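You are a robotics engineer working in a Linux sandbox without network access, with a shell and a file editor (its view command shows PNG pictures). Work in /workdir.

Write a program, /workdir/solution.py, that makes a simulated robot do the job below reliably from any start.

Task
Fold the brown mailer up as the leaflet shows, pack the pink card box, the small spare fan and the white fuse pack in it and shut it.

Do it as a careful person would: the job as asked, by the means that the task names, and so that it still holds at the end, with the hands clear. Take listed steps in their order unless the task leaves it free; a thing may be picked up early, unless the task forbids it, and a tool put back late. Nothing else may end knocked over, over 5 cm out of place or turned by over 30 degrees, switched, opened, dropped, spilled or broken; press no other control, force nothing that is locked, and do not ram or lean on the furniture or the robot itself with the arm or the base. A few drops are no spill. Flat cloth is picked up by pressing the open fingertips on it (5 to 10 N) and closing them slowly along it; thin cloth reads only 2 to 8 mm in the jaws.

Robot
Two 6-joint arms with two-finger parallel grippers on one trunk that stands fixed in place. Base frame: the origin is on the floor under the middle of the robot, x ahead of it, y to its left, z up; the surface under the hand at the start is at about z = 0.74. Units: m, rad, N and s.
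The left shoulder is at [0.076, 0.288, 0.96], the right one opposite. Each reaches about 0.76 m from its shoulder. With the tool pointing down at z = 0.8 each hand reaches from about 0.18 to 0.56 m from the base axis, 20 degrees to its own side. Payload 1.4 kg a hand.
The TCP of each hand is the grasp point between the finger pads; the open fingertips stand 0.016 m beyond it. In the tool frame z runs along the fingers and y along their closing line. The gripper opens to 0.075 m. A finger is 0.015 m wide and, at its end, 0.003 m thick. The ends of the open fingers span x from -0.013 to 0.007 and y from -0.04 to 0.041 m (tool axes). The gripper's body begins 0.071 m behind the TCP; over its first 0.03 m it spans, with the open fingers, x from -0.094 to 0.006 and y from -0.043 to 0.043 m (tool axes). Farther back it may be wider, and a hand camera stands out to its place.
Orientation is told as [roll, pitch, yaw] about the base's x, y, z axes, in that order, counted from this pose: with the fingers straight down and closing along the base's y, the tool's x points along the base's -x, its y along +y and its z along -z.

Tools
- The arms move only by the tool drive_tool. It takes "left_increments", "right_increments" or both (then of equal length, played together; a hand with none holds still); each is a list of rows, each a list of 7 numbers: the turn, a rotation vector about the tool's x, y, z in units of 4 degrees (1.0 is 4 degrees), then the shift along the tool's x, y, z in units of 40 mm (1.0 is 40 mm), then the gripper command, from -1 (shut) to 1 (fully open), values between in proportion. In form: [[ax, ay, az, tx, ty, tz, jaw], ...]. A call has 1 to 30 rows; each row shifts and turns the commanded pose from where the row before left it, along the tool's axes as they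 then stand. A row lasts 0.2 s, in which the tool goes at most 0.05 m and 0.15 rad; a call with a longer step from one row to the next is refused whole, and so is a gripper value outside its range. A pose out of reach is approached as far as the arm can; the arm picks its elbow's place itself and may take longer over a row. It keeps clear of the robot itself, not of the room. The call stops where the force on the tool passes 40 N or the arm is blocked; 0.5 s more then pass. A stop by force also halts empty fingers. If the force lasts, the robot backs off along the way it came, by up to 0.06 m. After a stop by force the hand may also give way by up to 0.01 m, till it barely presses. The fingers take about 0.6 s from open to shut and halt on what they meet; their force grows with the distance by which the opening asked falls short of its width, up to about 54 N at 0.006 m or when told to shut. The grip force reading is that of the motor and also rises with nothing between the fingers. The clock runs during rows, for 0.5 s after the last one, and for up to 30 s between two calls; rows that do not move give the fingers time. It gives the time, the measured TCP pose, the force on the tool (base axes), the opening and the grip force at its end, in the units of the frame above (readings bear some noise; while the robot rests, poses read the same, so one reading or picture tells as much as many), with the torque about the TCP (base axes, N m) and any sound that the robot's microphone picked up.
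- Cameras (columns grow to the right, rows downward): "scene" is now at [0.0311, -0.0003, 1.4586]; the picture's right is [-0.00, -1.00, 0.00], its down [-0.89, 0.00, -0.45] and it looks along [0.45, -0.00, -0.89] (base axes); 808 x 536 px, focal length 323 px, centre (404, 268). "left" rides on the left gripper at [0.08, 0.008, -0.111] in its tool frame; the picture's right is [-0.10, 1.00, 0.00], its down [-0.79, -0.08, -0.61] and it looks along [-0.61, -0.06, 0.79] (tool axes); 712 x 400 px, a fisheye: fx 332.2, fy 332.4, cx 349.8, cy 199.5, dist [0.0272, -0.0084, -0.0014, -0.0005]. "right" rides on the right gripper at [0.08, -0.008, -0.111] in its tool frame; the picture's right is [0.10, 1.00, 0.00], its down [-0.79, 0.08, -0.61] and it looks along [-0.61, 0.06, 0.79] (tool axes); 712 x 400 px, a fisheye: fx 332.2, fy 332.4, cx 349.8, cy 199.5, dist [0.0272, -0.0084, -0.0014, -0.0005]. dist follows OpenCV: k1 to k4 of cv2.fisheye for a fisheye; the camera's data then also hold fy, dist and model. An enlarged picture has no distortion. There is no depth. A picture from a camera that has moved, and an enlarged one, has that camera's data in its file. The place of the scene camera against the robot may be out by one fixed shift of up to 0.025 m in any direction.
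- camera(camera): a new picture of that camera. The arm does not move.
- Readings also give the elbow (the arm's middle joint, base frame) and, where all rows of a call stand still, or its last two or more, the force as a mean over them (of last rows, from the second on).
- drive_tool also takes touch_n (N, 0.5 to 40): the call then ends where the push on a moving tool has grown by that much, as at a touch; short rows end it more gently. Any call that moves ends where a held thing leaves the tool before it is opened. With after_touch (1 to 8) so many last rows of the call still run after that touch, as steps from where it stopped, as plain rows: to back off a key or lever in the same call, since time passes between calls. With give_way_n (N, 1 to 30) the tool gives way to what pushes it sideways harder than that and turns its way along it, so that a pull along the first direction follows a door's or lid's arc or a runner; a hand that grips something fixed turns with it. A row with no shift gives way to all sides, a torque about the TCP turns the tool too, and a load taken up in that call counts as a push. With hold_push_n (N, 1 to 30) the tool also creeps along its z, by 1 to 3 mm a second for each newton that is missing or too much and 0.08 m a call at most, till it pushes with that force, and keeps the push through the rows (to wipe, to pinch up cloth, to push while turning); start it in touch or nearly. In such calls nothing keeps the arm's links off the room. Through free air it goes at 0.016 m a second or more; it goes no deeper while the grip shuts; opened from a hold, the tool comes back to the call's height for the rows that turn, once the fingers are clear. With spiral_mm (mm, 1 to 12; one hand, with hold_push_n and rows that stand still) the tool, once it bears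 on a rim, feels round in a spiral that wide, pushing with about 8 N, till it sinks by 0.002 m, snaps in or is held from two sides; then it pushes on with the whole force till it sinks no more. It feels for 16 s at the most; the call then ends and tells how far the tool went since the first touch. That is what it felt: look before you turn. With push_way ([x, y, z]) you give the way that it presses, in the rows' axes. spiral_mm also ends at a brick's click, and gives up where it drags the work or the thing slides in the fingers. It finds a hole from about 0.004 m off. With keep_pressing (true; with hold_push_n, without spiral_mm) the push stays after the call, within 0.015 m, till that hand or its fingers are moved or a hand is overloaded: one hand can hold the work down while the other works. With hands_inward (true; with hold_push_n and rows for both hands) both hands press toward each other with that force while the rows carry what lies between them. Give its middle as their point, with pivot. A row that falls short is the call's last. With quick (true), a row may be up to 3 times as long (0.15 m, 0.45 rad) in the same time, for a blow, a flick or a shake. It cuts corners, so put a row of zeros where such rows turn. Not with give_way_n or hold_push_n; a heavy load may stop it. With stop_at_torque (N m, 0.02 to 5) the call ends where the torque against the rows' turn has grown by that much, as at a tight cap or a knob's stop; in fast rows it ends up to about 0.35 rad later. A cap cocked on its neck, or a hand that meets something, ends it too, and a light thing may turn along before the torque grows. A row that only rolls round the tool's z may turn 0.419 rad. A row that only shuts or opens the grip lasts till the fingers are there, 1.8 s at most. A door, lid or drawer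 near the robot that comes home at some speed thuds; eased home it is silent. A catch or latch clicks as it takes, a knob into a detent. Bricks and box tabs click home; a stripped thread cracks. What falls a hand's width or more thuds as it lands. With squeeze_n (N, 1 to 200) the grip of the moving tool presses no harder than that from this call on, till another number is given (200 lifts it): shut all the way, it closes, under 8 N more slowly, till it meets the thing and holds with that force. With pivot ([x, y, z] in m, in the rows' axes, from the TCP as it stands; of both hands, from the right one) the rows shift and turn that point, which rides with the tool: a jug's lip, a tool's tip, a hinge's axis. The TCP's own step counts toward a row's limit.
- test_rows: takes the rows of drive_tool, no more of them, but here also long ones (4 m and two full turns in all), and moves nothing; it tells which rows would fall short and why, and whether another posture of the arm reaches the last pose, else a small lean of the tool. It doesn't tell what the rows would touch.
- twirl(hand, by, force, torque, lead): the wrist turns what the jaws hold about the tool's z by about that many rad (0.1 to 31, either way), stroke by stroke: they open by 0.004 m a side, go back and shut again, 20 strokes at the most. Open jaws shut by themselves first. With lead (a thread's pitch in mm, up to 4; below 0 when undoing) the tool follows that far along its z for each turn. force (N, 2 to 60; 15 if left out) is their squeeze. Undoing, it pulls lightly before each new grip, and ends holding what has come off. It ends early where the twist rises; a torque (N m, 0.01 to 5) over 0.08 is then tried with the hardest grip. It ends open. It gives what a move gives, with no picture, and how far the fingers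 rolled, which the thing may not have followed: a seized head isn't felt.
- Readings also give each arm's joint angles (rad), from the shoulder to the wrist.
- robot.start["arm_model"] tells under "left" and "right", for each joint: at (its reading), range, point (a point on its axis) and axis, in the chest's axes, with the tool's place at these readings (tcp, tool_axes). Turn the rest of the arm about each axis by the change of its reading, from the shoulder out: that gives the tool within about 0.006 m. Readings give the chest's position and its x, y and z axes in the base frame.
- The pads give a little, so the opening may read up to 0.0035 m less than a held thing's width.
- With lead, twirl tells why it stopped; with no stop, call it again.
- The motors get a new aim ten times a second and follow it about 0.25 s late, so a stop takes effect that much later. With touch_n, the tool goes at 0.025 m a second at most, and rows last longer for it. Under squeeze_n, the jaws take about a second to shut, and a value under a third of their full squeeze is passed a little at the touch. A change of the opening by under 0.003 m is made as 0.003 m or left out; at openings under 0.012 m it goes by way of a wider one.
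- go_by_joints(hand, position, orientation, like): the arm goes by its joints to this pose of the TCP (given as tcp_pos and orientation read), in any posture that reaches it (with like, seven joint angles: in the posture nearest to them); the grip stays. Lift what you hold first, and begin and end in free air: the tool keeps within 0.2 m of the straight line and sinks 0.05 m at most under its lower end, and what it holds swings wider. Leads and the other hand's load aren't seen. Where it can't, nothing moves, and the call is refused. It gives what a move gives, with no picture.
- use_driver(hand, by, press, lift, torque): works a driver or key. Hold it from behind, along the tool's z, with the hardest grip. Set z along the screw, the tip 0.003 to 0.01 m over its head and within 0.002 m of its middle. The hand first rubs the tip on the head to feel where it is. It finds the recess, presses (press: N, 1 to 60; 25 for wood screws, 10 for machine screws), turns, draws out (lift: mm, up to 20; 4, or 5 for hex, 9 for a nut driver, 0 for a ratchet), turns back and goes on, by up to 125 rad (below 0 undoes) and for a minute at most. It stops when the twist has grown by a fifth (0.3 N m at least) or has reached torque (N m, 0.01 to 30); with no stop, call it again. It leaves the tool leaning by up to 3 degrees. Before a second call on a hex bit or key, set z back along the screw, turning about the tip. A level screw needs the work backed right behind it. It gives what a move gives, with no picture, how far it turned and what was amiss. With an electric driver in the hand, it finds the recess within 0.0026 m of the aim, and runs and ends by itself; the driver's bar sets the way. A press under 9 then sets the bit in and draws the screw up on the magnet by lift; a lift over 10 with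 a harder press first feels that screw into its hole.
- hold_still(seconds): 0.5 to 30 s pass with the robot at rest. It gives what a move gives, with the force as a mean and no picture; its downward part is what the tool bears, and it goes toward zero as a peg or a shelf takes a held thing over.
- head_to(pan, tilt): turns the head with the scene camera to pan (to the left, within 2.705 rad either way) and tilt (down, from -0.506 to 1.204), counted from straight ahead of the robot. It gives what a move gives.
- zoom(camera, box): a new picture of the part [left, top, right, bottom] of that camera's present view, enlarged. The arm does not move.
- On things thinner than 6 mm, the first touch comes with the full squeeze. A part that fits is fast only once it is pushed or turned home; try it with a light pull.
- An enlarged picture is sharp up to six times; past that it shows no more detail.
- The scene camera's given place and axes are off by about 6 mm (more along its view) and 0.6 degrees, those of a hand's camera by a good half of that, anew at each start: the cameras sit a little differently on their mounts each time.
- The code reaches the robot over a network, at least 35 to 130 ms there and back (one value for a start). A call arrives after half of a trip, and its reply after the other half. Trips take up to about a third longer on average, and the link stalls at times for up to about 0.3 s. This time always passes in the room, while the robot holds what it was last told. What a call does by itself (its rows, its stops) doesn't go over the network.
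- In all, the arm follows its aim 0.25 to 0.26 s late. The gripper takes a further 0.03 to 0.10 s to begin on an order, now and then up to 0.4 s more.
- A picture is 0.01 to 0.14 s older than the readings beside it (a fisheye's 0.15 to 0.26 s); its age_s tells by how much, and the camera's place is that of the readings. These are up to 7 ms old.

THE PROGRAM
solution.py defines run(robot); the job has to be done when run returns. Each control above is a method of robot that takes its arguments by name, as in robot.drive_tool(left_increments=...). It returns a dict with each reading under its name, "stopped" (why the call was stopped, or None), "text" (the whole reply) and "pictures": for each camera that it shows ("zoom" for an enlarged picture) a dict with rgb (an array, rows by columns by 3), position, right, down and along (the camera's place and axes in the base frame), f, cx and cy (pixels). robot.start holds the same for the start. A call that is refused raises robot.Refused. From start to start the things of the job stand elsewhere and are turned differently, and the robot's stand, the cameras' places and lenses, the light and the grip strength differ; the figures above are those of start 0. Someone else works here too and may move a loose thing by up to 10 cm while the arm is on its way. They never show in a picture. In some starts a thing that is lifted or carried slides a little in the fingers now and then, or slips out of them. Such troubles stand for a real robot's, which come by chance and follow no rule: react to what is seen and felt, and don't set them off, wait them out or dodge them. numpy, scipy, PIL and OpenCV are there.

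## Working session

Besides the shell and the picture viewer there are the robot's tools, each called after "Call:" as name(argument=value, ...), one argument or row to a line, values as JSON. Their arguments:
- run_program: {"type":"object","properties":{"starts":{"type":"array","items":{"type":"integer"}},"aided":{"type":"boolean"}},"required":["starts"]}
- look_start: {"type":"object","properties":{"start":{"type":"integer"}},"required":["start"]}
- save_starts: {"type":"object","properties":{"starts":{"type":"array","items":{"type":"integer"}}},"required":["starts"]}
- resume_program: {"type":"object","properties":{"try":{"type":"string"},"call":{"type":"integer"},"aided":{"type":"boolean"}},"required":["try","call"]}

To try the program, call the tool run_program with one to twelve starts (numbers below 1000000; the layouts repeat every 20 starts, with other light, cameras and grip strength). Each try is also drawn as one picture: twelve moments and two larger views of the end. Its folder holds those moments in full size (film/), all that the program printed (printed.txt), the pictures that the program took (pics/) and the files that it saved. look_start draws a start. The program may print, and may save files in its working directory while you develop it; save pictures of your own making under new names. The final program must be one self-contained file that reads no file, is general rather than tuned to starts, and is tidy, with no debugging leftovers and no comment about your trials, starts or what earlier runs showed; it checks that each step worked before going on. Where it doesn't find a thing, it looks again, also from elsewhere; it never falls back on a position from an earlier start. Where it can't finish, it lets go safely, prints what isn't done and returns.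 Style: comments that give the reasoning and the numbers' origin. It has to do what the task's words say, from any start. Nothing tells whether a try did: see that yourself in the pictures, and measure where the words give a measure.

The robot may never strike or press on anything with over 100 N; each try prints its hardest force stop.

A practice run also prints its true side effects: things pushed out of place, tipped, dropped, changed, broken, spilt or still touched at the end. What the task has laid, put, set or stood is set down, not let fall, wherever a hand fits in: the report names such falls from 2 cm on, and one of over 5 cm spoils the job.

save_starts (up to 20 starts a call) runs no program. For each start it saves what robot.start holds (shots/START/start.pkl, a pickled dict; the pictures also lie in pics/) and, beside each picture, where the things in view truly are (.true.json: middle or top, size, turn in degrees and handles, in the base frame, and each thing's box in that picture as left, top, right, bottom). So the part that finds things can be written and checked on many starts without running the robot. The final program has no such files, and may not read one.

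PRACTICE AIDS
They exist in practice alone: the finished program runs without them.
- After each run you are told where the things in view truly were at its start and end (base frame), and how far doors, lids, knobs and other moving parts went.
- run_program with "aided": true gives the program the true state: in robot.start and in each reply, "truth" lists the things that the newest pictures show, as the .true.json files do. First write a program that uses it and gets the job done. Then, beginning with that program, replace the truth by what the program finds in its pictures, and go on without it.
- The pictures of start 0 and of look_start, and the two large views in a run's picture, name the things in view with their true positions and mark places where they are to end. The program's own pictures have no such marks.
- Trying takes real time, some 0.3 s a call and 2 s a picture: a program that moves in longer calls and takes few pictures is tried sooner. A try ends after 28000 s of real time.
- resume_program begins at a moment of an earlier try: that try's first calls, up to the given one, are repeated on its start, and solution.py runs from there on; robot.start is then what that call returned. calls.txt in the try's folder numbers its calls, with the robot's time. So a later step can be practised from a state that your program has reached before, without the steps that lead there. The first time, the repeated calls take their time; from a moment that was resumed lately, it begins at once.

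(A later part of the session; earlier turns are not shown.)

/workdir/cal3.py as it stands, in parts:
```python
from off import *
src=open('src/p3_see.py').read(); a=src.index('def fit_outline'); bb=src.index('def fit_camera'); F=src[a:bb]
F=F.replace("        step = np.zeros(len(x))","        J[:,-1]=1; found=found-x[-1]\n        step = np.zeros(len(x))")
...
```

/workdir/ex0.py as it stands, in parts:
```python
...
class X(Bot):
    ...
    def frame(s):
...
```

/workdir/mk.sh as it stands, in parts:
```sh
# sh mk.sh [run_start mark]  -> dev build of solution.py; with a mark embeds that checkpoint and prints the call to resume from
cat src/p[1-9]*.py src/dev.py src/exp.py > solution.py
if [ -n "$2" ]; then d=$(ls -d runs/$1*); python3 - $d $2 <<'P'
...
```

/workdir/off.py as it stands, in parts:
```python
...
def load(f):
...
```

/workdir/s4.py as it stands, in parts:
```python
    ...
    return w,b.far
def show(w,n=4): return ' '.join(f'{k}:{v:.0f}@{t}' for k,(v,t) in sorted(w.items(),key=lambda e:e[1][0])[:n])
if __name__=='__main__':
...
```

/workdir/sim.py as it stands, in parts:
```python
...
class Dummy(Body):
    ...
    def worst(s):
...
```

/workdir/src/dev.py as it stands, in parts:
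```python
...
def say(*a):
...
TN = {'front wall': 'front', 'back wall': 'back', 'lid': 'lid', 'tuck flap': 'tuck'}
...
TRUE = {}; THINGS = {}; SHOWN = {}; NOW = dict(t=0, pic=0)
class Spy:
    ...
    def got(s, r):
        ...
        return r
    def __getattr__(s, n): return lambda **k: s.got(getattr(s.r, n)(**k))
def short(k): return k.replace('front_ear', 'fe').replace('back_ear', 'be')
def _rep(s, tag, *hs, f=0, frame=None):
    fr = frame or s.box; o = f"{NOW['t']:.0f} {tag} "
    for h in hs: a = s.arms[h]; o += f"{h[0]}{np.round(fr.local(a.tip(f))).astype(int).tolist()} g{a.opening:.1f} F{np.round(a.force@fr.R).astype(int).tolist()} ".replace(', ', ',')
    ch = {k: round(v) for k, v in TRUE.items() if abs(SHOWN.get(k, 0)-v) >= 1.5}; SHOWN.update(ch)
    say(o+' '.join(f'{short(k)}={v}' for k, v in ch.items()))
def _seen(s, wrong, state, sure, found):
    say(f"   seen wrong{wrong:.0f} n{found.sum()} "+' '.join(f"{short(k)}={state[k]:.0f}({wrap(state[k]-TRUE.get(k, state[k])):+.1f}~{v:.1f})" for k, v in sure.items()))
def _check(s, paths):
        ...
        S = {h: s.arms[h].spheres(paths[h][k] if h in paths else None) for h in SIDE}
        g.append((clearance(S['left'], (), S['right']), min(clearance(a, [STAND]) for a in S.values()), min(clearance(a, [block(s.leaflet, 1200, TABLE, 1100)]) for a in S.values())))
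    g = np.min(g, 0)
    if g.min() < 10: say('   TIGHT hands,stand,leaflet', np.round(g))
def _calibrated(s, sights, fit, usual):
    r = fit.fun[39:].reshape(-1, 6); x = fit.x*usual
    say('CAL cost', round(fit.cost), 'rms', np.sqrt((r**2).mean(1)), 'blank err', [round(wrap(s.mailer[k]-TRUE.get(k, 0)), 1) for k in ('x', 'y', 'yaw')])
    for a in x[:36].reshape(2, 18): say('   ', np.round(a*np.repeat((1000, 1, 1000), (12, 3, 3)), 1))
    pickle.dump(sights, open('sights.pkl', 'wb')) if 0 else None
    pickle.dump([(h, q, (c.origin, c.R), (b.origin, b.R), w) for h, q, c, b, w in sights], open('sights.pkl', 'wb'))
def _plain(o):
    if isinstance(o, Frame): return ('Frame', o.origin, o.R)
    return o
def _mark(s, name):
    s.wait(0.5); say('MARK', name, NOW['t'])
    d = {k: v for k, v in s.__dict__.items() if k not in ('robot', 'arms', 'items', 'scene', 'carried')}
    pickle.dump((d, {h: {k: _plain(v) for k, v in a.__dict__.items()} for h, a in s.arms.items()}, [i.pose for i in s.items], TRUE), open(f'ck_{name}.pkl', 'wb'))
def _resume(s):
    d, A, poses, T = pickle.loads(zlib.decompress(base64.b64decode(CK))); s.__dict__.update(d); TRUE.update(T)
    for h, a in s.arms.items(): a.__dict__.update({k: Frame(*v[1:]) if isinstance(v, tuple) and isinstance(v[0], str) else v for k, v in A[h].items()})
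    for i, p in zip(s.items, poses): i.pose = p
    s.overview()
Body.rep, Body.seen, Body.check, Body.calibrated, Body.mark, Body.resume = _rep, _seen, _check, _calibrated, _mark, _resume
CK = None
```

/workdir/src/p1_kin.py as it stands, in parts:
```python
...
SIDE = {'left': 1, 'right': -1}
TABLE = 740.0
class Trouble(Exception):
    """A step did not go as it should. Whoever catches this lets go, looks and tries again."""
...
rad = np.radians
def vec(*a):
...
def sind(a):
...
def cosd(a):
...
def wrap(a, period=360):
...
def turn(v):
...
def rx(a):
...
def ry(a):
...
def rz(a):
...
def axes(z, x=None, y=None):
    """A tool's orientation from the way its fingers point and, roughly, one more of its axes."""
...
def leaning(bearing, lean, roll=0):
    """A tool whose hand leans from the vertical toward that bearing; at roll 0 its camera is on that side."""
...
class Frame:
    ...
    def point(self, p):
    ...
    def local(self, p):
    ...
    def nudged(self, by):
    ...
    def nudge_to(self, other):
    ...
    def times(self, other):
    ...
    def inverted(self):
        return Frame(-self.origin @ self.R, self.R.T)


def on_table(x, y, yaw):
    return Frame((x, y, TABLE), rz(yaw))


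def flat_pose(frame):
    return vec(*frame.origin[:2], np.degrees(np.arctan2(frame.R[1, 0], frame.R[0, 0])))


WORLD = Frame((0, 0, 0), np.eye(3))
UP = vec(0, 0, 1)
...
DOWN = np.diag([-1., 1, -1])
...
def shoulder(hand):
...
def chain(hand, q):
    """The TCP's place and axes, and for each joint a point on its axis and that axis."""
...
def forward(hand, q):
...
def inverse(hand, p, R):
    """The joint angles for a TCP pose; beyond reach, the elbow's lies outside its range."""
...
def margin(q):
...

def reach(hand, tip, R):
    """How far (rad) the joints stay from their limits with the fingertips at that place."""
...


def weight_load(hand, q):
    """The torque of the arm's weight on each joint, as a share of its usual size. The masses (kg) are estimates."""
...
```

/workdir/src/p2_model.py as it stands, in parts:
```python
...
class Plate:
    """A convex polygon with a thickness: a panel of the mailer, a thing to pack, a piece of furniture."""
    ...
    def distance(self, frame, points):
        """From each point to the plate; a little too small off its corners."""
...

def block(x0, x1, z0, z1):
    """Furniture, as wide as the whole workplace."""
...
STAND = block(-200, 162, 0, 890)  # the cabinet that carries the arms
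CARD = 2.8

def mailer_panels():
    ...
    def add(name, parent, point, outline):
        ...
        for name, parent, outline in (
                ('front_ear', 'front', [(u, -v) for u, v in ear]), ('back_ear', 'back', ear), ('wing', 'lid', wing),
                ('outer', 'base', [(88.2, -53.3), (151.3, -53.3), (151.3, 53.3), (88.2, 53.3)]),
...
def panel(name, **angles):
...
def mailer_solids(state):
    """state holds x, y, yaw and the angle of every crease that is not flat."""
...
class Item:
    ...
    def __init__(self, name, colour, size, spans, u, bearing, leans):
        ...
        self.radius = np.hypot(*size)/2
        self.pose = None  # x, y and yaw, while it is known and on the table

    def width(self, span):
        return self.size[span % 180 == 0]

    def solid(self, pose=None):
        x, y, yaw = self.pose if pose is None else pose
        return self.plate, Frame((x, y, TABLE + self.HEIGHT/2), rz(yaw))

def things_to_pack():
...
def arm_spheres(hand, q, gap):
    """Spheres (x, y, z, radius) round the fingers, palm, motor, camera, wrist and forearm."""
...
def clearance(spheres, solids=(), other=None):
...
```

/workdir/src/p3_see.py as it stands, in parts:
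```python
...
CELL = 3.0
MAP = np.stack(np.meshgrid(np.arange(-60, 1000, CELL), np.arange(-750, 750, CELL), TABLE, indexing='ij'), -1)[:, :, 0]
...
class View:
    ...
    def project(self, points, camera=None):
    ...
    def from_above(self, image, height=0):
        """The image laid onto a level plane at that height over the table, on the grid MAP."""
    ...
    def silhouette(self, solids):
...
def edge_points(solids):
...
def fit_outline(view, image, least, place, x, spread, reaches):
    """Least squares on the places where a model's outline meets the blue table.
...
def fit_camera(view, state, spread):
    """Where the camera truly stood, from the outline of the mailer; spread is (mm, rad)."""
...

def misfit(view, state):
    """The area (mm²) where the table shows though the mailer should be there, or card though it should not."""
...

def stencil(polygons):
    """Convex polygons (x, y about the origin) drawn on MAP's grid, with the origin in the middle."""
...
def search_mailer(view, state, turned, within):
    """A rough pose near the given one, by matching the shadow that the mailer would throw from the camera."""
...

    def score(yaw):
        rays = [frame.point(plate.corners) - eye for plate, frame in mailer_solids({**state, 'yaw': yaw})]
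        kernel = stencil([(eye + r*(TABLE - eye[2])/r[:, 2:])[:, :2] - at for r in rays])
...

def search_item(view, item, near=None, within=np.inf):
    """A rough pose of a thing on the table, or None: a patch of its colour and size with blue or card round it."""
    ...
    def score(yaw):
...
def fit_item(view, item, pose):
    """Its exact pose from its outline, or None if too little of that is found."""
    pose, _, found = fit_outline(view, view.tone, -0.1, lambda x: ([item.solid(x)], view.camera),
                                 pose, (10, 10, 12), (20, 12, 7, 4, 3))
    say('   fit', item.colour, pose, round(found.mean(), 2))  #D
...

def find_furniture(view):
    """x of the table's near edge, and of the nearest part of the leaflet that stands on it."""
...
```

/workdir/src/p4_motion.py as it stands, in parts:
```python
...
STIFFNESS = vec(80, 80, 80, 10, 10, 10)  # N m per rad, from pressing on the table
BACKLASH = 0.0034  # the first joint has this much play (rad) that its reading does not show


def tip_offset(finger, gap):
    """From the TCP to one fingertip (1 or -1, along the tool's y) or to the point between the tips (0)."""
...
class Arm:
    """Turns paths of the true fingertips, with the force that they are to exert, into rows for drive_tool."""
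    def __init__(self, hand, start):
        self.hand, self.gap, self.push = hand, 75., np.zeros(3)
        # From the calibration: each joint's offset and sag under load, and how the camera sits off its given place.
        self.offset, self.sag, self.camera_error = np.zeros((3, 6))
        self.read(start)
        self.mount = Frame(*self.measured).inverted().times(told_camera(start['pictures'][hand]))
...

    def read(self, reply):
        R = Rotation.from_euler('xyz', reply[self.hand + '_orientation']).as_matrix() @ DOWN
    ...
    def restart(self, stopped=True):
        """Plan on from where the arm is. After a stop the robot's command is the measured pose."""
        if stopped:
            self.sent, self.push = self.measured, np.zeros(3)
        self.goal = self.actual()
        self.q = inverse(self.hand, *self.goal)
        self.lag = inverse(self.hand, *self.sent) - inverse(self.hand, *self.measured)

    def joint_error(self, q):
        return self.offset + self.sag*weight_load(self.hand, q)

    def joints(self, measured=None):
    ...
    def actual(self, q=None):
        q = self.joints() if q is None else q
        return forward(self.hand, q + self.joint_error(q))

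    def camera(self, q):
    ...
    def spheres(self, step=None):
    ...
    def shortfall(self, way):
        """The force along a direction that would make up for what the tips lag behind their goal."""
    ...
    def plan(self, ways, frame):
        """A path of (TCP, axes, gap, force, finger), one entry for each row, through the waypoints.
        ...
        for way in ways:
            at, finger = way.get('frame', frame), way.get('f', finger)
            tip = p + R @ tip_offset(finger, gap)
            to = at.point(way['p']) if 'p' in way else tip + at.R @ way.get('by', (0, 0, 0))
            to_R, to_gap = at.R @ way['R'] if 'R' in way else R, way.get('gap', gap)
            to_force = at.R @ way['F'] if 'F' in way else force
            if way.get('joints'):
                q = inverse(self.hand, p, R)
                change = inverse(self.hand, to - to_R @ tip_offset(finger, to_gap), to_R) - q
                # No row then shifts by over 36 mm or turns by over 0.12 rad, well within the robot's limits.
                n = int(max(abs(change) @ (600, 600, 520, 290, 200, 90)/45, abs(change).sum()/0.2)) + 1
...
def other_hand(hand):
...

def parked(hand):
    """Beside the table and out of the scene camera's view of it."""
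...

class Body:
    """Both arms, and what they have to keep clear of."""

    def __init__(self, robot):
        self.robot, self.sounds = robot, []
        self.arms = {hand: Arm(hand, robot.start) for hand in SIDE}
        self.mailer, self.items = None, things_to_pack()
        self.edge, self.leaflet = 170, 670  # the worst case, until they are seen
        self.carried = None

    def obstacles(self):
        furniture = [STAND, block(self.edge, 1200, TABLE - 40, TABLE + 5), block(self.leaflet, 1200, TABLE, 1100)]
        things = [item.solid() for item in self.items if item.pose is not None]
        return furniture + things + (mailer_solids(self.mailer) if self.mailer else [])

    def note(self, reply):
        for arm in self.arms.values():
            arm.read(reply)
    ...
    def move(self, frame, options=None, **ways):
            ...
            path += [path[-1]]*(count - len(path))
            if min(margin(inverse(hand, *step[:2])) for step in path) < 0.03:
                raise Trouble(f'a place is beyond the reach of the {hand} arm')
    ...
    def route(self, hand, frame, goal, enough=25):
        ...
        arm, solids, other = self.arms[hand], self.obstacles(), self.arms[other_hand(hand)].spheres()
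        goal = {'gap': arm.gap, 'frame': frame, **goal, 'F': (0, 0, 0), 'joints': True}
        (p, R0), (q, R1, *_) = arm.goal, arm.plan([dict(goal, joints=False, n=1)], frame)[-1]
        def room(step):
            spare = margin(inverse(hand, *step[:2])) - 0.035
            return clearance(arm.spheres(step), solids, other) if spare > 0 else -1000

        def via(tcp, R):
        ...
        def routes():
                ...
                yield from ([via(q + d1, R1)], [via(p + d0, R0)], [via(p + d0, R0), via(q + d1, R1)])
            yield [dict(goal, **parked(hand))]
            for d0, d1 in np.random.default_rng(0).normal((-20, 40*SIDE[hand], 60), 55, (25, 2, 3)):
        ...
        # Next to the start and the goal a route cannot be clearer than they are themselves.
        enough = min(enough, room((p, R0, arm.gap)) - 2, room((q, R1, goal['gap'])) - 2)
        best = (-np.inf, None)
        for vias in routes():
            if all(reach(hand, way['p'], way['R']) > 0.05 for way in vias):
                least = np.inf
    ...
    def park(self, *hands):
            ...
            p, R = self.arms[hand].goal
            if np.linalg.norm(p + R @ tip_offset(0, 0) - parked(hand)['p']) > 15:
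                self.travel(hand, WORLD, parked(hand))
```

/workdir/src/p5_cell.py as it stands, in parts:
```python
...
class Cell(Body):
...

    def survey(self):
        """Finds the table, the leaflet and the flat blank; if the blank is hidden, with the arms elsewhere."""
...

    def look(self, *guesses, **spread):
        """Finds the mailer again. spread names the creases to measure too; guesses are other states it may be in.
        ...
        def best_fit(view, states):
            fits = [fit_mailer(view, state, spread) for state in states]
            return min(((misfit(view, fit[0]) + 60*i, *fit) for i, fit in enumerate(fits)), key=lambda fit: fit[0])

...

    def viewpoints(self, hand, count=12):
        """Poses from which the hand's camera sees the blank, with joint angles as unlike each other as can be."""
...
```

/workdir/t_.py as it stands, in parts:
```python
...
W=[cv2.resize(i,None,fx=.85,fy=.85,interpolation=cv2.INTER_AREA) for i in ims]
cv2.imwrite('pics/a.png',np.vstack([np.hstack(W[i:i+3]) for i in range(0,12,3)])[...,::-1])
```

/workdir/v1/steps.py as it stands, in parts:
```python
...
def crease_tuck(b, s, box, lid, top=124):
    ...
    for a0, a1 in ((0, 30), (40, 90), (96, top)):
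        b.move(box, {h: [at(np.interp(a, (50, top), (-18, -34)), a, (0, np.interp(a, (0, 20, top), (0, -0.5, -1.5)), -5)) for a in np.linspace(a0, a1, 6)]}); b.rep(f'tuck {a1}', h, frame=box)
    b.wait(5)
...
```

View /workdir/runs/060_start12/film.png

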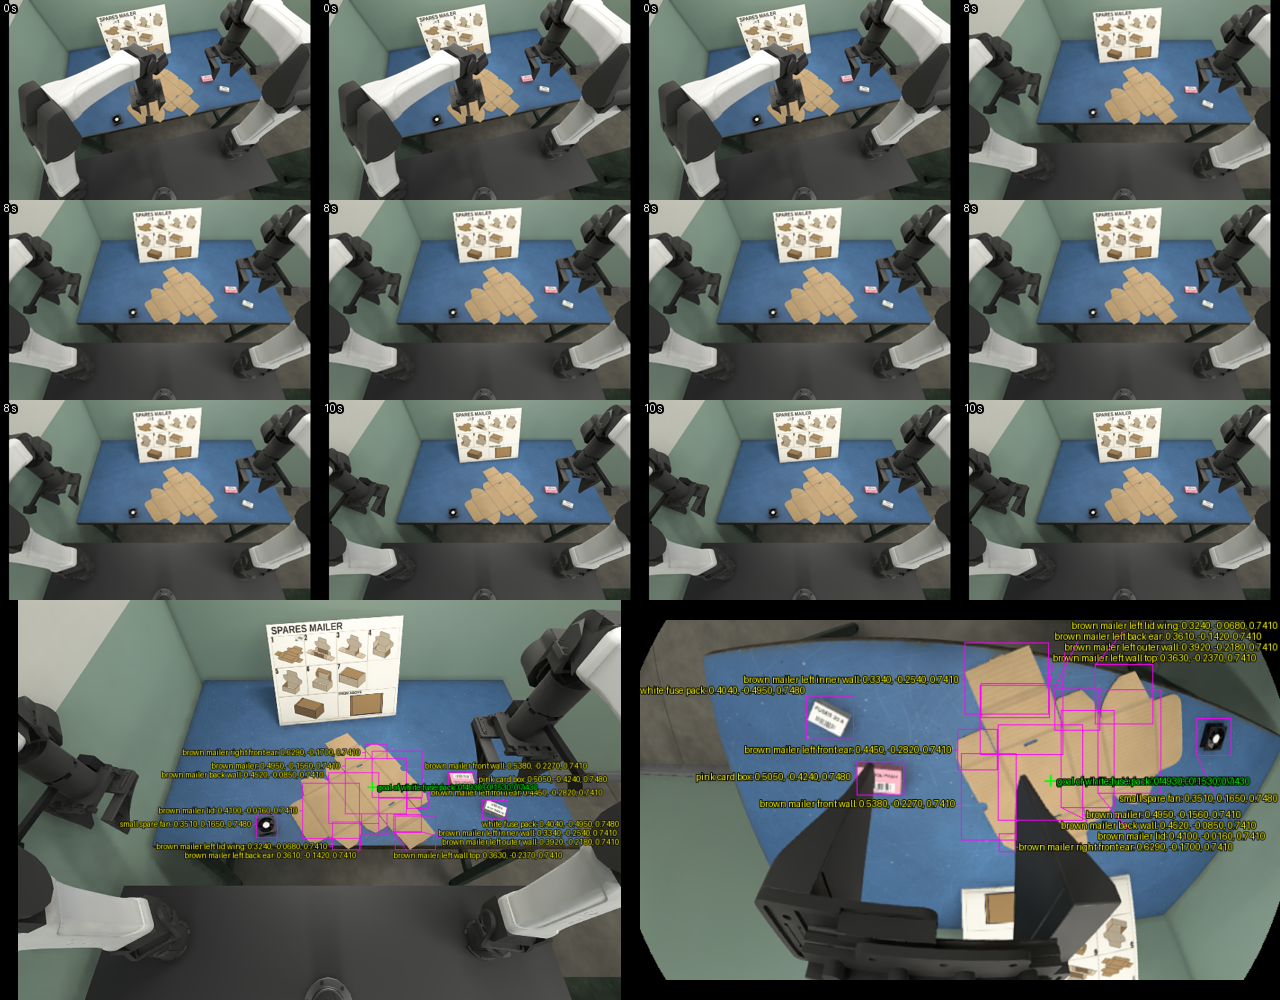

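```bash
cd /workdir && python3 - <<'E'
import re
def sub(f,a,b):
    s=open(f).read(); assert s.count(a)==1,(f,a,s.count(a)); open(f,'w').write(s.replace(a,b))
def cut(f,a,z,b):
    s=open(f).read(); i=s.index(a); j=len(s) if z is None else s.index(z,i); open(f,'w').write(s[:i]+b+s[j:])
K,M,S,O,C=['src/'+n for n in ('p1_kin.py','p2_model.py','p3_see.py','p4_motion.py','p5_cell.py')]
cut(K,'def reach(hand','def weight_load','')
sub(K,'''def on_table(x, y, yaw):''','''def bearing_of(v):
    return np.degrees(np.arctan2(v[1], v[0]))


def on_table(x, y, yaw):''')
sub(K,"np.degrees(np.arctan2(frame.R[1, 0], frame.R[0, 0])))","bearing_of(frame.R[:, 0]))")
sub(K,'''        return Frame(-self.origin @ self.R, self.R.T)
''','''        return Frame(-self.origin @ self.R, self.R.T)

    def mirrored(self, s):
        """Moves are written for the mailer's right side (s = 1); in this frame they serve the left one (-1) too."""
        return Frame(self.origin, self.R*(s, 1, 1))
''')
cut(M,'def block(','CARD = 2.8','''def prism(polygon, bottom, top):
    return Plate(polygon, top - bottom, 300), Frame((top + bottom)/2*UP, np.eye(3))


def block(x, y, z):
    return prism(list(itertools.product(x, y)), *z)


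STAND = block((-200, 162), (-750, 750), (0, 890))  # the cabinet that carries the arms
''')
sub(M,'''        self.pose = None  # x, y and yaw, while it is known and on the table
''','''        self.pose, self.floor = None, 0  # x, y and yaw while they are known, and its height over the table
''')
sub(M,'''        return self.size[span % 180 == 0]
''','''        return self.size[abs(wrap(span, 180)) < 45]
''')
sub(M,"TABLE + self.HEIGHT/2), rz(yaw))","TABLE + self.floor + self.HEIGHT/2), rz(yaw))")
# seeing
cut(S,'def misfit','def stencil','''def misfit(view, state, table):
    """The area (mm²) where the table shows though the mailer should be there, or card though it should not."""
    box = on_table(state['x'], state['y'], state['yaw'])
    pixel = view.camera.local(box.origin)[2]/view.focal[0]
    mask = view.silhouette(mailer_solids(state))
    outside = cv2.distanceTransform(1 - mask, cv2.DIST_L2, 3)*pixel
    inside = cv2.distanceTransform(mask, cv2.DIST_L2, 3)*pixel
    # The floor and the leaflet's drawings are brownish too, so stray card counts only against the table's top.
    top = view.silhouette([block((table.edge + 8, 900), (-450, 450), (TABLE - 1, TABLE))]) > view.silhouette([table.leaflet])
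    wrong = view.blue & (inside > 3) | view.card & top & (outside > 3) & (outside < 80)
    return cv2.morphologyEx(wrong.astype('u1'), cv2.MORPH_OPEN, np.ones((3, 3), 'u1')).sum()*pixel**2


''')
cut(S,'def search_item','    def score(yaw):\n        inner','''def search_item(view, item, spheres, near=None, within=np.inf):
    """A rough pose of a thing, or None: a patch of its colour and size with blue or card round it.

    Parts of the arms are black and white too, so what their spheres hide is left out.
    """
    own, ground = view.from_above(view.colours[item.colour], 12), view.from_above(view.blue | view.card, 12)
    eye = view.camera.origin
    for *centre, radius in spheres[spheres[:, 2] < eye[2] - 60]:
        k = (TABLE + 12 - eye[2])/(centre[2] - eye[2])
        row, column = ((eye + k*(centre - eye) - MAP[0, 0])[:2]/CELL).astype(int).tolist()
        cv2.circle(own, (column, row), int(k*(radius + 4)/CELL), 0, -1)

''')
sub(S,'''    pose, _, found = fit_outline(view, view.tone, -0.1, lambda x: ([item.solid(x)], view.camera),
                                 pose, (10, 10, 12), (20, 12, 7, 4, 3))''','''    image = np.where(view.card, -0.3, view.tone)  # the card counts as table here
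    pose, _, found = fit_outline(view, image, -0.1, lambda x: ([item.solid(x)], view.camera),
                                 pose, (10, 10, 12), (20, 12, 7, 4, 3))''')
cut(S,'def find_furniture',None,'''class Table:
    """Its near edge (x), its ends (|y|), where its top is bare, and the leaflet that stands on it."""

    def __init__(self, view):
        x, y, square = MAP[:, 0, 0], MAP[0, :, 1], np.ones((5, 5), 'u1')
        self.bare = cv2.morphologyEx((view.from_above(view.blue) > 0.5).astype('u1'), cv2.MORPH_OPEN, square)
        seen = self.bare.sum(0)*CELL > 60
        if seen.sum()*CELL < 400:
            raise Trouble('the table is not in sight')
        self.ends = {'right': -y[seen][0], 'left': y[seen][-1]}
        # The blank may cover the edge over a stretch, so the edge is where the blue begins soonest.
        begins = x[self.bare.argmax(0)[seen]] - CELL/2
        self.edge = np.median(begins[begins < np.percentile(begins, 15) + 10])
        paper = (view.from_above(view.colours['white']) > 0.5) & (x > self.edge + 280)[:, None] & (abs(y) < 450)
        _, labels, stats, _ = cv2.connectedComponentsWithStats(
            cv2.morphologyEx(paper.astype('u1'), cv2.MORPH_CLOSE, square))
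        # Laid onto the table, the leaflet's picture begins at its foot and covers all that lies under it.
        wide = np.isin(labels, 1 + np.flatnonzero(stats[1:, cv2.CC_STAT_WIDTH]*CELL > 150))
        self.leaflet = prism(cv2.approxPolyDP(cv2.convexHull(MAP[wide][:, :2].astype('f4')), 4, True)[:, 0],
                             TABLE, 1100) if wide.any() else block((self.edge + 400, 1200), (-750, 750), (TABLE, 1100))

    def solids(self):
        """A wall may stand close to either end."""
        walls = [block((-200, 1200), SIDE[hand]*vec(end + 20, 1200), (0, 2000)) for hand, end in self.ends.items()]
        return [STAND, block((self.edge, 1200), (-750, 750), (TABLE - 40, TABLE + 5)), self.leaflet, *walls]


''')
# motion
sub(O,'''BACKLASH = 0.0034  # the first joint has this much play (rad) that its reading does not show
''','''BACKLASH = 0.0034  # the first joint has this much play (rad) that its reading does not show
SAG = vec(0, 3.5, 9, 8.5, 0, 0)*1e-3  # nor do the readings show how far (rad) the arm's weight bends the joints
NO_FORCE = np.zeros(3)
''')
sub(O,'''        self.hand, self.gap, self.push = hand, 75., np.zeros(3)
        # From the calibration: each joint's offset and sag under load, and how the camera sits off its given place.
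        self.offset, self.sag, self.camera_error = np.zeros((3, 6))
''','''        self.hand, self.gap = hand, 75.
        self.set_errors(*np.zeros((3, 6)))
''')
sub(O,'''    def read(self, reply):''','''    def set_errors(self, offset, base, camera):
        """Each joint's offset, and how the arm's foot and its camera sit off their given places."""
        R = turn(base[3:])
        self.offset, self.camera_error = offset, camera
        self.base = Frame(shoulder(self.hand) + base[:3] - R @ shoulder(self.hand), R)

    def read(self, reply):''')
sub(O,"self.sent, self.push = self.measured, np.zeros(3)","self.sent, self.push = self.measured, NO_FORCE")
sub(O,"        self.q = inverse(self.hand, *self.goal)\n","        self.q = self.solve(*self.goal)\n")
sub(O,'''        return self.offset + self.sag*weight_load(self.hand, q)
''','''        return self.offset + SAG*weight_load(self.hand, q)

    def solve(self, p, R):
        return inverse(self.hand, self.base.local(p), self.base.R.T @ R)

    def spare(self, p, R):
        """How far (rad) the joints' readings stay from their limits at a true pose of the TCP."""
        return margin(self.solve(p, R) - self.offset)

    def reach(self, tip, R):
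        return self.spare(tip - 16*R[:, 2], R)
''')
sub(O,'''        return forward(self.hand, q + self.joint_error(q))
''','''        p, R = forward(self.hand, q + self.joint_error(q))
        return self.base.point(p), self.base.R @ R
''')
sub(O,'''            at, finger = way.get('frame', frame), way.get('f', finger)
''','''            at = way.get('frame', frame)
            mirror = round(np.linalg.det(at.R))
            finger = mirror*way['f'] if 'f' in way else finger
''')
sub(O,"to_R, to_gap = at.R @ way['R'] if 'R' in way else R,","to_R, to_gap = at.R @ way['R']*(1, mirror, 1) if 'R' in way else R,")
sub(O,'''            q = inverse(self.hand, p, R)
            _, _, P, A = chain(self.hand, q)
            give''','''            q = self.solve(p, R)
            _, _, P, A = chain(self.hand, q)
            give''')
cut(O,'def parked(hand)','    def note(self','''class Body:
    """Both arms, and what they have to keep clear of."""

    def __init__(self, robot):
        self.robot, self.sounds = robot, []
        self.arms = {hand: Arm(hand, robot.start) for hand in SIDE}
        self.table, self.mailer, self.items, self.carried = None, None, things_to_pack(), None

    def obstacles(self, but=None):
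        things = [item.solid() for item in self.items if item.pose is not None and item is not but]
        return self.table.solids() + things + (mailer_solids(self.mailer) if self.mailer else [])

    def parked(self, hand):
        """Out of the scene camera's view of the table. The hand reaches 60 mm farther out than its tips."""
        return dict(p=vec(215, SIDE[hand]*np.clip(self.table.ends[hand] - 80, 380, 470), 950), R=DOWN, frame=WORLD)

''')
sub(O,"if min(margin(inverse(hand, *step[:2])) for step in path) < 0.03:","if min(self.arms[hand].spare(*step[:2]) for step in path) < 0.015:")
sub(O,'''            spare = margin(inverse(hand, *step[:2])) - 0.035
            return clearance(arm.spheres(step), solids, other) if spare > 0 else -1000
''','''            return clearance(arm.spheres(step), solids, other) if arm.spare(*step[:2]) > 0.02 else -1000
''')
s=open(O).read().replace("**parked(hand)","**self.parked(hand)").replace("'F': (0, 0, 0), 'joints'","'F': NO_FORCE, 'joints'").replace("reach(hand, way['p'], way['R'])","arm.reach(way['p'], way['R'])").replace("- parked(hand)['p']","- self.parked(hand)['p']").replace("WORLD, parked(hand))","WORLD, self.parked(hand))")
open(O,'w').write(s)
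sub(O,"        enough = min(enough, room((p, R0, arm.gap)) - 2, room((q, R1, goal['gap'])) - 2)\n","        enough = min(enough, clearance(arm.spheres(), solids, other) - 2, room((q, R1, goal['gap'])) - 2)\n")
# cell
cut(C,'    def survey(self)','    def look(self','''    def views(self):
        """The table as the scene camera sees it and then, for as long as more is asked for, as the hands' do."""
        self.park()
        yield self.overview()
        for hand, s in SIDE.items():
            for y, bearing in ((330, 180), (130, 180 - 30*s)):
                self.travel(hand, WORLD, dict(p=(self.table.edge + 40, s*y, 930), R=leaning(bearing, 5)))
                yield self.hand_view(hand)[0]
            self.park(hand)

    def survey(self):
        """Finds the table, the leaflet and the flat blank. At first the arms may hide the table's ends."""
        self.note(self.robot.head_to(pan=0, tilt=1.05))
        self.mailer, self.table = None, Table(self.overview())
        self.park()
        self.table = Table(self.overview())
        for view in self.views():
            state, share = search_mailer(view, dict(x=self.table.edge + 180, y=0, yaw=0), 180, 400)
            if share > 0.6:
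                self.mailer = state
                self.park()
                return self.look(x=15, y=15)
        raise Trouble('the flat mailer was not found')

''')
sub(C,"misfit(view, fit[0])","misfit(view, fit[0], self.table)")
cut(C,'    def viewpoints',None,'''    def confirm(self, **spread):
        """A last look with the hand close by, as somebody may have moved the mailer while it was on its way."""
        before = self.box
        self.look(**spread)
        change = before.nudge_to(self.box)
        if np.linalg.norm(change[:2]) + 100*abs(change[5]) > 25:
            raise Trouble('the mailer is no longer where it was')

    def viewpoints(self, hand, count=14):
        """Poses from which the hand's camera sees the blank, with joint angles as unlike each other as can be."""
        rng, arm, found = np.random.default_rng(1), self.arms[hand], []
        solids, other = self.obstacles(), self.arms[other_hand(hand)].spheres()
        corners = self.box.point([(s*u, v, 0) for s in (-1, 1) for u, v in (
            (220, -46), (220, 46), (133, -97), (133, 97), (132, 175), (60, 265), (60, -115))])
        corners = corners[corners[:, 0] > self.table.edge + 5]
        for _ in range(8000):
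            tip = rng.uniform((280, -250, 810), (580, 250, 930)) + (0, 80*SIDE[hand], 0)
            R = leaning(*rng.uniform((-180, 0, -180), (180, 60, 180)))
            if arm.reach(tip, R) > 0.15:
                q = arm.solve(tip - 16*R[:, 2], R)
                camera = arm.camera(q)
                # The hand fills the lower middle of the picture, and edges seen at a flat angle tell little.
                x, y, z = camera.local(corners).T
                seen = (z > 0) & (abs(x) < 1.4*z) & (y > -0.6*z) & (y < np.where(abs(x) > 0.6*z, 0.6, 0.1)*z)
                seen &= np.linalg.norm(corners - camera.origin, axis=1) < 1.9*(camera.origin[2] - TABLE)
                if seen.sum() >= 5 and clearance(arm_spheres(hand, q, 75), solids, other) > 45:
                    found.append((seen.sum(), q, dict(p=tip, R=R, gap=75)))
        if len(found) < count:
            raise Trouble(f'the {hand} hand cannot see the blank')
        found.sort(key=lambda view: -view[0])
        found = [view for view in found if view[0] >= min(8, found[:5*count][-1][0])]
        Q, chosen = np.array([q for _, q, _ in found])*(1.5, 2, 1.5, 1, 1, 0.7), [0]
        while len(chosen) < count:
            chosen.append(np.linalg.norm(Q[:, None] - Q[chosen], axis=2).min(1).argmax())
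        tour = [min(chosen, key=lambda i: Q[i, 5])]
        while len(tour) < count:
            tour.append(min(set(chosen) - set(tour), key=lambda i: np.linalg.norm(Q[i] - Q[tour[-1]])))
        return [found[i][2] for i in tour]

    def calibrate(self):
        """Each hand looks at the flat blank from many poses, and its outline tells where the camera truly was.

        One fit then gives the errors of both arms and the blank's true place, and that in turn the scene
        camera's error.
        """
        self.survey()
        views, first = [], self.box
        for hand in SIDE:
            for goal in self.viewpoints(hand):
                self.travel(hand, WORLD, goal)
                views.append((hand, *self.hand_view(hand)))
            self.park(hand)
            self.look()
            if abs(first.nudge_to(self.box)*(1, 1, 0, 0, 0, 200)).max() > 2:
                raise Trouble('the blank was moved during the calibration')
        for _, view, _ in views:
            state = search_mailer(view, self.mailer, 12, 70)[0]
            view.camera = first.times(on_table(state['x'], state['y'], state['yaw']).inverted()).times(view.camera)
        # The usual sizes of each arm's errors (see Arm.set_errors; rad and mm) and of the blank's (mm and degrees).
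        usual = np.r_[np.tile([0.025]*6 + [7, 3, 3, 0.004, 0.01, 0.004] + [3.5]*3 + [0.006]*3, 2), 20, 20, 0.5]
        x = np.zeros(39)

        def apply(x):
            for arm, errors in zip(self.arms.values(), (x*usual)[:36].reshape(2, 3, 6)):
                arm.set_errors(*errors)
            return on_table(*flat_pose(first) + (x*usual)[36:])

        def residuals(x):
            to_seen = self.box.times(apply(x).inverted())
            return np.concatenate([x] + [weight @ camera.nudge_to(to_seen.times(self.arms[hand].camera(q)))
                                         for hand, q, camera, weight in sights])

        # The second pass starts each picture from the first one's result, which frees any that had settled wrongly.
        for spread in ((15, 0.06), (10, 0.03)):
            sights = []
            for hand, view, q in views:
                camera, information, found = fit_camera(view, self.mailer, spread)
                # Play and friction scatter the hand by another 0.7 mm and 3 mrad from pose to pose.
                covariance = np.linalg.inv(information) + np.diag(np.repeat((0.7, 0.003), 3)**2)
                if found.sum() > 110:
                    sights.append((hand, q, camera, np.linalg.cholesky(np.linalg.inv(covariance)).T))
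            if min(sum(sight[0] == hand for sight in sights) for hand in SIDE) < 7:
                raise Trouble('too few pictures show the blank')
            fit = least_squares(residuals, x, loss='soft_l1', f_scale=2, ftol=1e-4)
            x = fit.x
            self.expect(apply(x))
            for hand, view, q in views:
                view.camera = self.arms[hand].camera(q)
            self.calibrated(sights, fit, usual)  #D
        for arm in self.arms.values():
            arm.restart(stopped=False)
        view = self.mailer_view()
        told = view.camera.nudged(-self.scene_error)
        view.camera = self.box.times(first.inverted()).times(view.camera)
        self.scene_error = told.nudge_to(fit_camera(view, self.mailer, (15, 0.01))[0])
        self.table = Table(self.overview())


''')
D='src/dev.py'
sub(D,"min(clearance(a, [block(s.leaflet, 1200, TABLE, 1100)]) for a in S.values())","min(clearance(a, s.table.solids()[2:]) for a in S.values())")
cut(D,'def _calibrated','def _plain','''def _calibrated(s, sights, fit, usual):
    r = fit.fun[39:].reshape(-1, 6); x = fit.x*usual
    say('CAL cost', round(fit.cost), len(r), 'worst rms', np.sort(np.sqrt((r**2).mean(1)))[-4:], 'blank err', [round(float(wrap(s.mailer[k]-TRUE.get(k, 0))), 1) for k in ('x', 'y', 'yaw')])
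''')
E
python3 - <<'E'
import pickle
L=pickle.load(open('/workdir/lay.pkl','rb'))
for n,l in L.items(): print(n,l['edge'],[round(v) for v in l['blank'].values()],{k.split()[-1]:[round(x) for x in v] for k,v in l['items'].items()})
E
```

```text
0 250 [323, -16, -94] {'box': [430, -286, 121], 'fan': [427, 310, -158], 'pack': [508, -228, 112]}
1 350 [552, -88, 70] {'box': [397, -379, -32], 'fan': [401, 220, -72]}
2 400 [496, -114, -109] {'box': [568, -359, 101], 'fan': [450, 184, 99], 'pack': [490, -401, -113]}
3 250 [374, 48, -145] {'box': [598, -217, -46], 'fan': [437, 296, -111], 'pack': [377, -276, 155]}
4 300 [486, -54, -121] {'box': [372, -320, 64], 'fan': [439, 221, 102], 'pack': [474, -374, 49]}
5 300 [531, 4, 63] {'box': [449, -449, 75], 'fan': [471, 259, -20], 'pack': [481, -349, 32]}
6 350 [467, -125, -107] {'box': [669, -423, 92], 'fan': [424, 159, -3], 'pack': [498, -367, -152]}
7 300 [471, -17, -84] {'box': [396, -326, 34], 'fan': [555, 193, 56], 'pack': [508, -331, 91]}
8 250 [384, -37, -81] {'box': [515, -380, -46], 'fan': [302, 217, -66], 'pack': [579, -209, 3]}
9 300 [414, -111, -77] {'box': [468, -408, 129], 'fan': [421, 352, -177], 'pack': [573, -284, 74]}
10 250 [425, -63, -75] {'box': [544, -311, 26], 'fan': [388, 278, -22], 'pack': [400, -336, -26]}
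11 250 [397, -76, -106] {'box': [510, -309, 96], 'fan': [408, 207, -53], 'pack': [453, -454, 42]}
12 300 [495, -156, 31] {'box': [505, -424, 88], 'fan': [351, 165, -77], 'pack': [404, -495, 62]}
13 350 [462, 120, -54] {'box': [534, -304, -148], 'fan': [424, 350, 7], 'pack': [563, -180, 31]}
14 300 [473, 36, -71] {'box': [447, -193, -81], 'fan': [485, 354, 115], 'pack': [530, -262, -170]}
15 350 [503, -23, 105] {'box': [444, -353, -113], 'fan': [427, 279, 68], 'pack': [409, -243, -173]}
16 350 [477, 15, -112] {'box': [579, -493, -32], 'fan': [490, 289, -99], 'pack': [424, -379, -107]}
17 300 [467, 0, -180] {'box': [389, -376, -175], 'fan': [363, 191, 70], 'pack': [623, -276, -121]}
18 350 [443, -79, -80] {'box': [512, -384, 74], 'fan': [504, 238, 119], 'pack': [614, -256, 56]}
19 300 [425, 45, -94] {'box': [346, -231, 136], 'fan': [514, 412, -67], 'pack': [506, -248, 169]}
```

```bash
cd /workdir && sed -i 's/self.size\[abs(wrap(span, 180)) < 45\]/self.size[int(abs(wrap(span, 180)) < 45)]/' src/p2_model.py && cat > src/p6_slide.py <<'E'
# -------------------------------------------------------------------------- sliding the flat blank
# Flat card cannot be pinched off the table, and a finger pressed on it slips before it does. So a
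# closed fingertip of each hand stands on the table against its outline and pushes it.

CENTROID = vec(0, 60, 0)  # the flat blank's centre of area
GYRATION = 130  # the mean distance of its area from there, which weighs turning against sliding


def pushing_places():
    """Points of the outline with the ways in which a finger there can push: two in a nook, one on an edge."""
    half = [((133.2, 53.3), (-1, 0), (0, -1)), ((133.2, -53.3), (-1, 0), (0, 1)),
            ((101, 119), (-0.52, -0.86), (-0.67, 0.74)), ((73, 209.3), (-0.31, -0.95), (-1, 0)),
            ((220.3, 28), (-1, 0)), ((220.3, -28), (-1, 0)), ((195, 47.4), (0, -1)), ((195, -47.4), (0, 1)),
            ((60, -115), (0, 1)), ((35, 270.5), (0, -1)), ((131.7, 175), (-1, 0))]
    return [(np.array(point)*(s, 1), np.array(ways)*(s, 1)) for s in (1, -1) for point, *ways in half]


def centroid(pose):
    return on_table(*pose).point(CENTROID)[:2]


def blank_pose(centre, yaw):
    return vec(*(centre - (rz(yaw) @ CENTROID)[:2]), yaw)


def can_push(places, poses):
    """Whether pushes at these places, without friction, can make up what the table sets against this move."""
    pushes = np.array([(*way, np.cross(vec(*point, 0) - CENTROID, (*way, 0))[2]/GYRATION)
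                       for point, ways in places for way in ways]).T
    for a, b in zip(poses, poses[1:]):
        need = vec(*(centroid(b) - centroid(a)) @ rz(a[2])[:2, :2], rad(b[2] - a[2])*GYRATION)
        need /= np.linalg.norm(need)
        forces, left_over = nnls(pushes, need)
        if left_over > 0.08 or forces.sum() > 4:
            return False
    return True


class Slider(Cell):
    def finger_path(self, hand, place, poses):
        """Waypoints for a fingertip that stays at this place of the blank through these poses, or None."""
        arm, (point, ways) = self.arms[hand], place
        # The closed tips are about 12 by 6 mm. They come down 5 mm clear of the card.
        away = vec(*np.linalg.lstsq(ways, -np.ones(len(ways)), rcond=None)[0], 0)
        tips = np.array([on_table(*pose).point(vec(*point, 0) + away*clear)
                         for pose, clear in zip([poses[0], *poses], [11] + [6]*len(poses))])
        if tips[:, 0].min() < self.table.edge + 10:
            return None
        solids, inward = self.table.solids()[2:] + [STAND], bearing_of(shoulder(hand) - tips.mean(0))
        moves = np.diff(tips[1:], axis=0)
        moves /= np.linalg.norm(moves, axis=1)[:, None] + 1
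        for lean, aside in itertools.product((8, 0, 18, 28, 36, 44), (0, 35, -35)):
            R = leaning(inward + aside, lean)
            # A tip that leads by over 10 degrees digs into the table and hops onto the card.
            if (moves @ R[:, 2]).max() < sind(11) and all(
                    arm.reach(tip, R) > 0.06 for tip in (*tips, tips[0] + 40*UP, tips[-1] + 40*UP)):
                spheres = [arm.spheres((tip - 16*R[:, 2], R, 0)) for tip in tips[1:]]
                things = [item.solid() for item in self.items if item.pose is not None]
                if min(clearance(s, solids + things) for s in spheres) > 12:
                    return tips + 6.3*sind(lean)*UP, R, spheres
        return None

    def next_stroke(self, goal, rng):
        """Of many moves of the blank, the one that leaves least to do and that the two fingers can make."""
        now = flat_pose(self.box)
        turned, shifted = wrap(goal[2] - now[2]), centroid(goal) - centroid(now)
        moves = [(shifted*share + side, np.clip(turned, -most, most))
                 for share in (1, 0.6, 0.3, 0) for most in (75, 50, 32, 18, 0)
                 for side in (np.zeros(2), *rng.normal(0, min(45, 0.6*abs(turned) + 5), (3, 2)))]
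        outline = edge_points(mailer_solids(dict(x=0, y=0, yaw=0)))[::3] - TABLE*UP
        solids = [item.solid() for item in self.items if item.pose is not None] + self.table.solids()[2:]

        def to_do(move):
            return np.hypot(np.linalg.norm(shifted - move[0]), rad(turned - move[1])*1.5*GYRATION)

        def room(pose):
            return clearance(np.c_[on_table(*pose).point(outline), np.zeros(len(outline))], solids)

        places = pushing_places()
        for shift, spin in sorted(moves, key=to_do):
            poses = [blank_pose(centroid(now) + shift*k, now[2] + spin*k) for k in np.linspace(0, 1, 6)]
            if np.linalg.norm(shift) + abs(spin) < 3 or min(map(room, poses[1:])) < min(12, room(now) - 1) \
                    or centroid(poses[-1])[0] < self.table.edge + 70:
                continue
            paths = {(hand, i): self.finger_path(hand, place, poses) for hand in SIDE for i, place in enumerate(places)}
            pairs = [(i, k) for i, k in itertools.permutations(range(len(places)), 2)
                     if paths['left', i] and paths['right', k] and len(places[i][1]) + len(places[k][1]) > 2]
            # Nooks guide the blank better than edges do, and the more so the farther apart they lie.
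            pairs.sort(key=lambda pair: -100*sum(len(places[i][1]) for i in pair)
                       - np.linalg.norm(places[pair[0]][0] - places[pair[1]][0]))
            for i, k in pairs:
                left, right = paths['left', i], paths['right', k]
                if can_push((places[i], places[k]), poses) and \
                        min(clearance(a, other=b) for a, b in zip(left[2], right[2])) > 25:
                    say('   stroke', now, '->', poses[-1], places[i][0], places[k][0])  #D
                    return dict(left=left, right=right), poses[-1]
        raise Trouble('there is no way to slide the blank')

    def slide_blank(self, goal, tolerance):
        rng, pressure = np.random.default_rng(len(self.troubles)), 1.5
        for _ in range(16):
            self.park()
            self.look()
            before = flat_pose(self.box)
            if (abs(wrap(before - goal, vec(1e6, 1e6, 360))) < tolerance).all():
                return
            paths, aim = self.next_stroke(goal, rng)
            for hand, (tips, R, _) in paths.items():
                self.travel(hand, WORLD, dict(p=tips[0] + 40*UP, R=R, gap=0))
            self.look()
            if abs(wrap(flat_pose(self.box) - before, vec(1e6, 1e6, 360))*(1, 1, 3)).max() > 5:
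                continue
            rows = int(max(np.linalg.norm(tips[2] - tips[1]) for tips, _, _ in paths.values())/6) + 1
            self.move(WORLD, **{hand: [dict(p=tips[0] + 6*UP, n=3), dict(p=tips[0], F=-pressure*UP, n=3),
                                       *[dict(p=tip, n=rows) for tip in tips[1:]], dict(n=3),
                                       dict(by=3*UP, F=NO_FORCE, n=2), dict(by=37*UP, n=3)]
                                for hand, (tips, _, _) in paths.items()})
            self.expect(on_table(*aim))
            self.park()
            self.look(dict(zip(('x', 'y', 'yaw'), before)))
            self.rep('slid')  #D
            if np.linalg.norm(centroid(aim) - centroid(flat_pose(self.box))) > 20:
                # A fingertip has ridden up onto the card.
                pressure = min(pressure + 0.5, 3)
        raise Trouble('the blank could not be slid to the edge of the table')


E
cat > src/p7_fold.py <<'E'
# ----------------------------------------------------------------------------------------- folding
# Unless s says otherwise, the left hand holds the mailer and the right one works on it. The tools'
# orientations were chosen so that the hands, with their cameras, clear the card and each other.

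class Hold:
    """A hand's pinch on the wall whose foot is at 'foot', in the mailer's frame mirrored by s."""
    HEIGHT = 31

    def __init__(self, hand, s, foot, R, tipped):
        self.hand, self.s, self.foot, self.R = hand, s, vec(*foot, 0), R
        self.tipped = tipped  # the pose that raises the flat side flap at the far end off the table

    def pose(self, lift=0, outward=0, sideways=0):
        """outward leans the front wall away from the lid; sideways turns the whole mailer about v."""
        return dict(p=self.foot + rx(outward) @ (self.HEIGHT*UP) + lift*UP, R=ry(sideways) @ rx(outward) @ self.R)


def worker(s):
    return 'right' if s > 0 else 'left'


def front_hold(s=1):
    return Hold(worker(-s), s, (-55, -51.5), leaning(180, 22), (40, 25, -12))


def side_tool(lean, pitch=22):
    """Jaws across the right wall, with the camera toward the front."""
    return ry(lean) @ rx(pitch) @ axes(-UP, x=(0, -1, 0))


def side_hold():
    return Hold('right', 1, (85, 0), side_tool(0), (12, 0, 13))


def backed_off(way, distance):
    return dict(way, p=way['p'] - distance*way['R'][:, 2])


def behind(frame, point, R):
    """Closed fingertips, 12.6 by 6 mm, against the outer face of a panel at that point of it."""
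    out = -frame.R[:, 2]
    return dict(p=frame.point((*point, 0)) + out*(6.3*abs(out @ R[:, 0]) + 3*abs(out @ R[:, 1]) + CARD/2), R=R)


def across(frame, point, slant):
    """Jaws on both faces of a panel, coming from its right side and slanted toward its far end."""
    return dict(p=frame.point((*point, 0)),
                R=frame.R @ axes((-cosd(slant), -sind(slant), 0), x=(sind(slant), -cosd(slant), 0)))


def leaning_at(share, first, last):
    return leaning(*np.add(first, np.clip(share, 0, 1)*np.subtract(last, first)))


class Folder(Slider):
    def angle(self, name):
        return self.mailer.get(name, 0)

    def pinch(self, hand, frame, grip, gap, widths, what, options=None):
        """Closes the jaws on card. One layer reads about 2 mm, and empty jaws 0."""
        self.move(frame, options, **{hand: [dict(grip, gap=gap, step=10), dict(gap=-5, n=6)]})
        self.rep('pinched ' + what, hand)  #D
        if not widths[0] < self.arms[hand].opening < widths[1]:
            raise Trouble(f'the jaws did not close on the {what}')

    def release(self, hand, gap=45):
        """Lets go, draws the fingers back and parks the arm."""
        arm = self.arms[hand]
        if self.hold and self.hold.hand == hand:
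            self.hold = None
        self.move(WORLD, dict(squeeze_n=200), **{hand: [dict(F=NO_FORCE), dict(gap=gap, n=5)]})
        for by in (-70*arm.goal[1][:, 2], 40*UP - 40*arm.goal[1][:, 2], 70*UP, -35*arm.goal[1][:, 2]):
            if min(arm.spare(*step[:2]) for step in arm.plan([dict(by=by)], WORLD)) > 0.02:
                self.move(WORLD, **{hand: [dict(by=by, step=14)]})
                break
        self.park(hand)

    def take(self, hold):
        """Pinches a wall. Only then does the hand that held the mailer till now let go."""
        if self.hold and (self.hold.hand, self.hold.s) == (hold.hand, hold.s) and self.hold.tipped == hold.tipped:
            return
        if self.hold and self.hold.hand == hold.hand:
            self.release(hold.hand)
        self.look()
        gap, widths = (45, (0.8, 5)) if hold.foot[1] else (36, (4, 14))
        self.travel(hold.hand, self.box.mirrored(hold.s), dict(backed_off(hold.pose(), 70), gap=gap))
        self.confirm()
        self.pinch(hold.hand, self.box.mirrored(hold.s), hold.pose(), gap, widths, 'wall', dict(squeeze_n=200))
        before, self.hold = self.hold, hold
        if before:
            self.release(before.hand)

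    def held_box(self):
        """Where the holding hand feels the mailer to be."""
        hold, arm = self.hold, self.arms[self.hold.hand]
        tip, normal = arm.tip(), arm.actual()[1][:, 1]
        up = UP - normal*normal[2]
        yaw = bearing_of(normal) - bearing_of(hold.s*hold.R[:, 1]*(hold.s, 1, 1))
        foot = tip - up*(tip[2] - TABLE - CARD/2)/up[2]
        return on_table(*(foot - rz(yaw) @ (hold.foot*(hold.s, 1, 1)))[:2], yaw)

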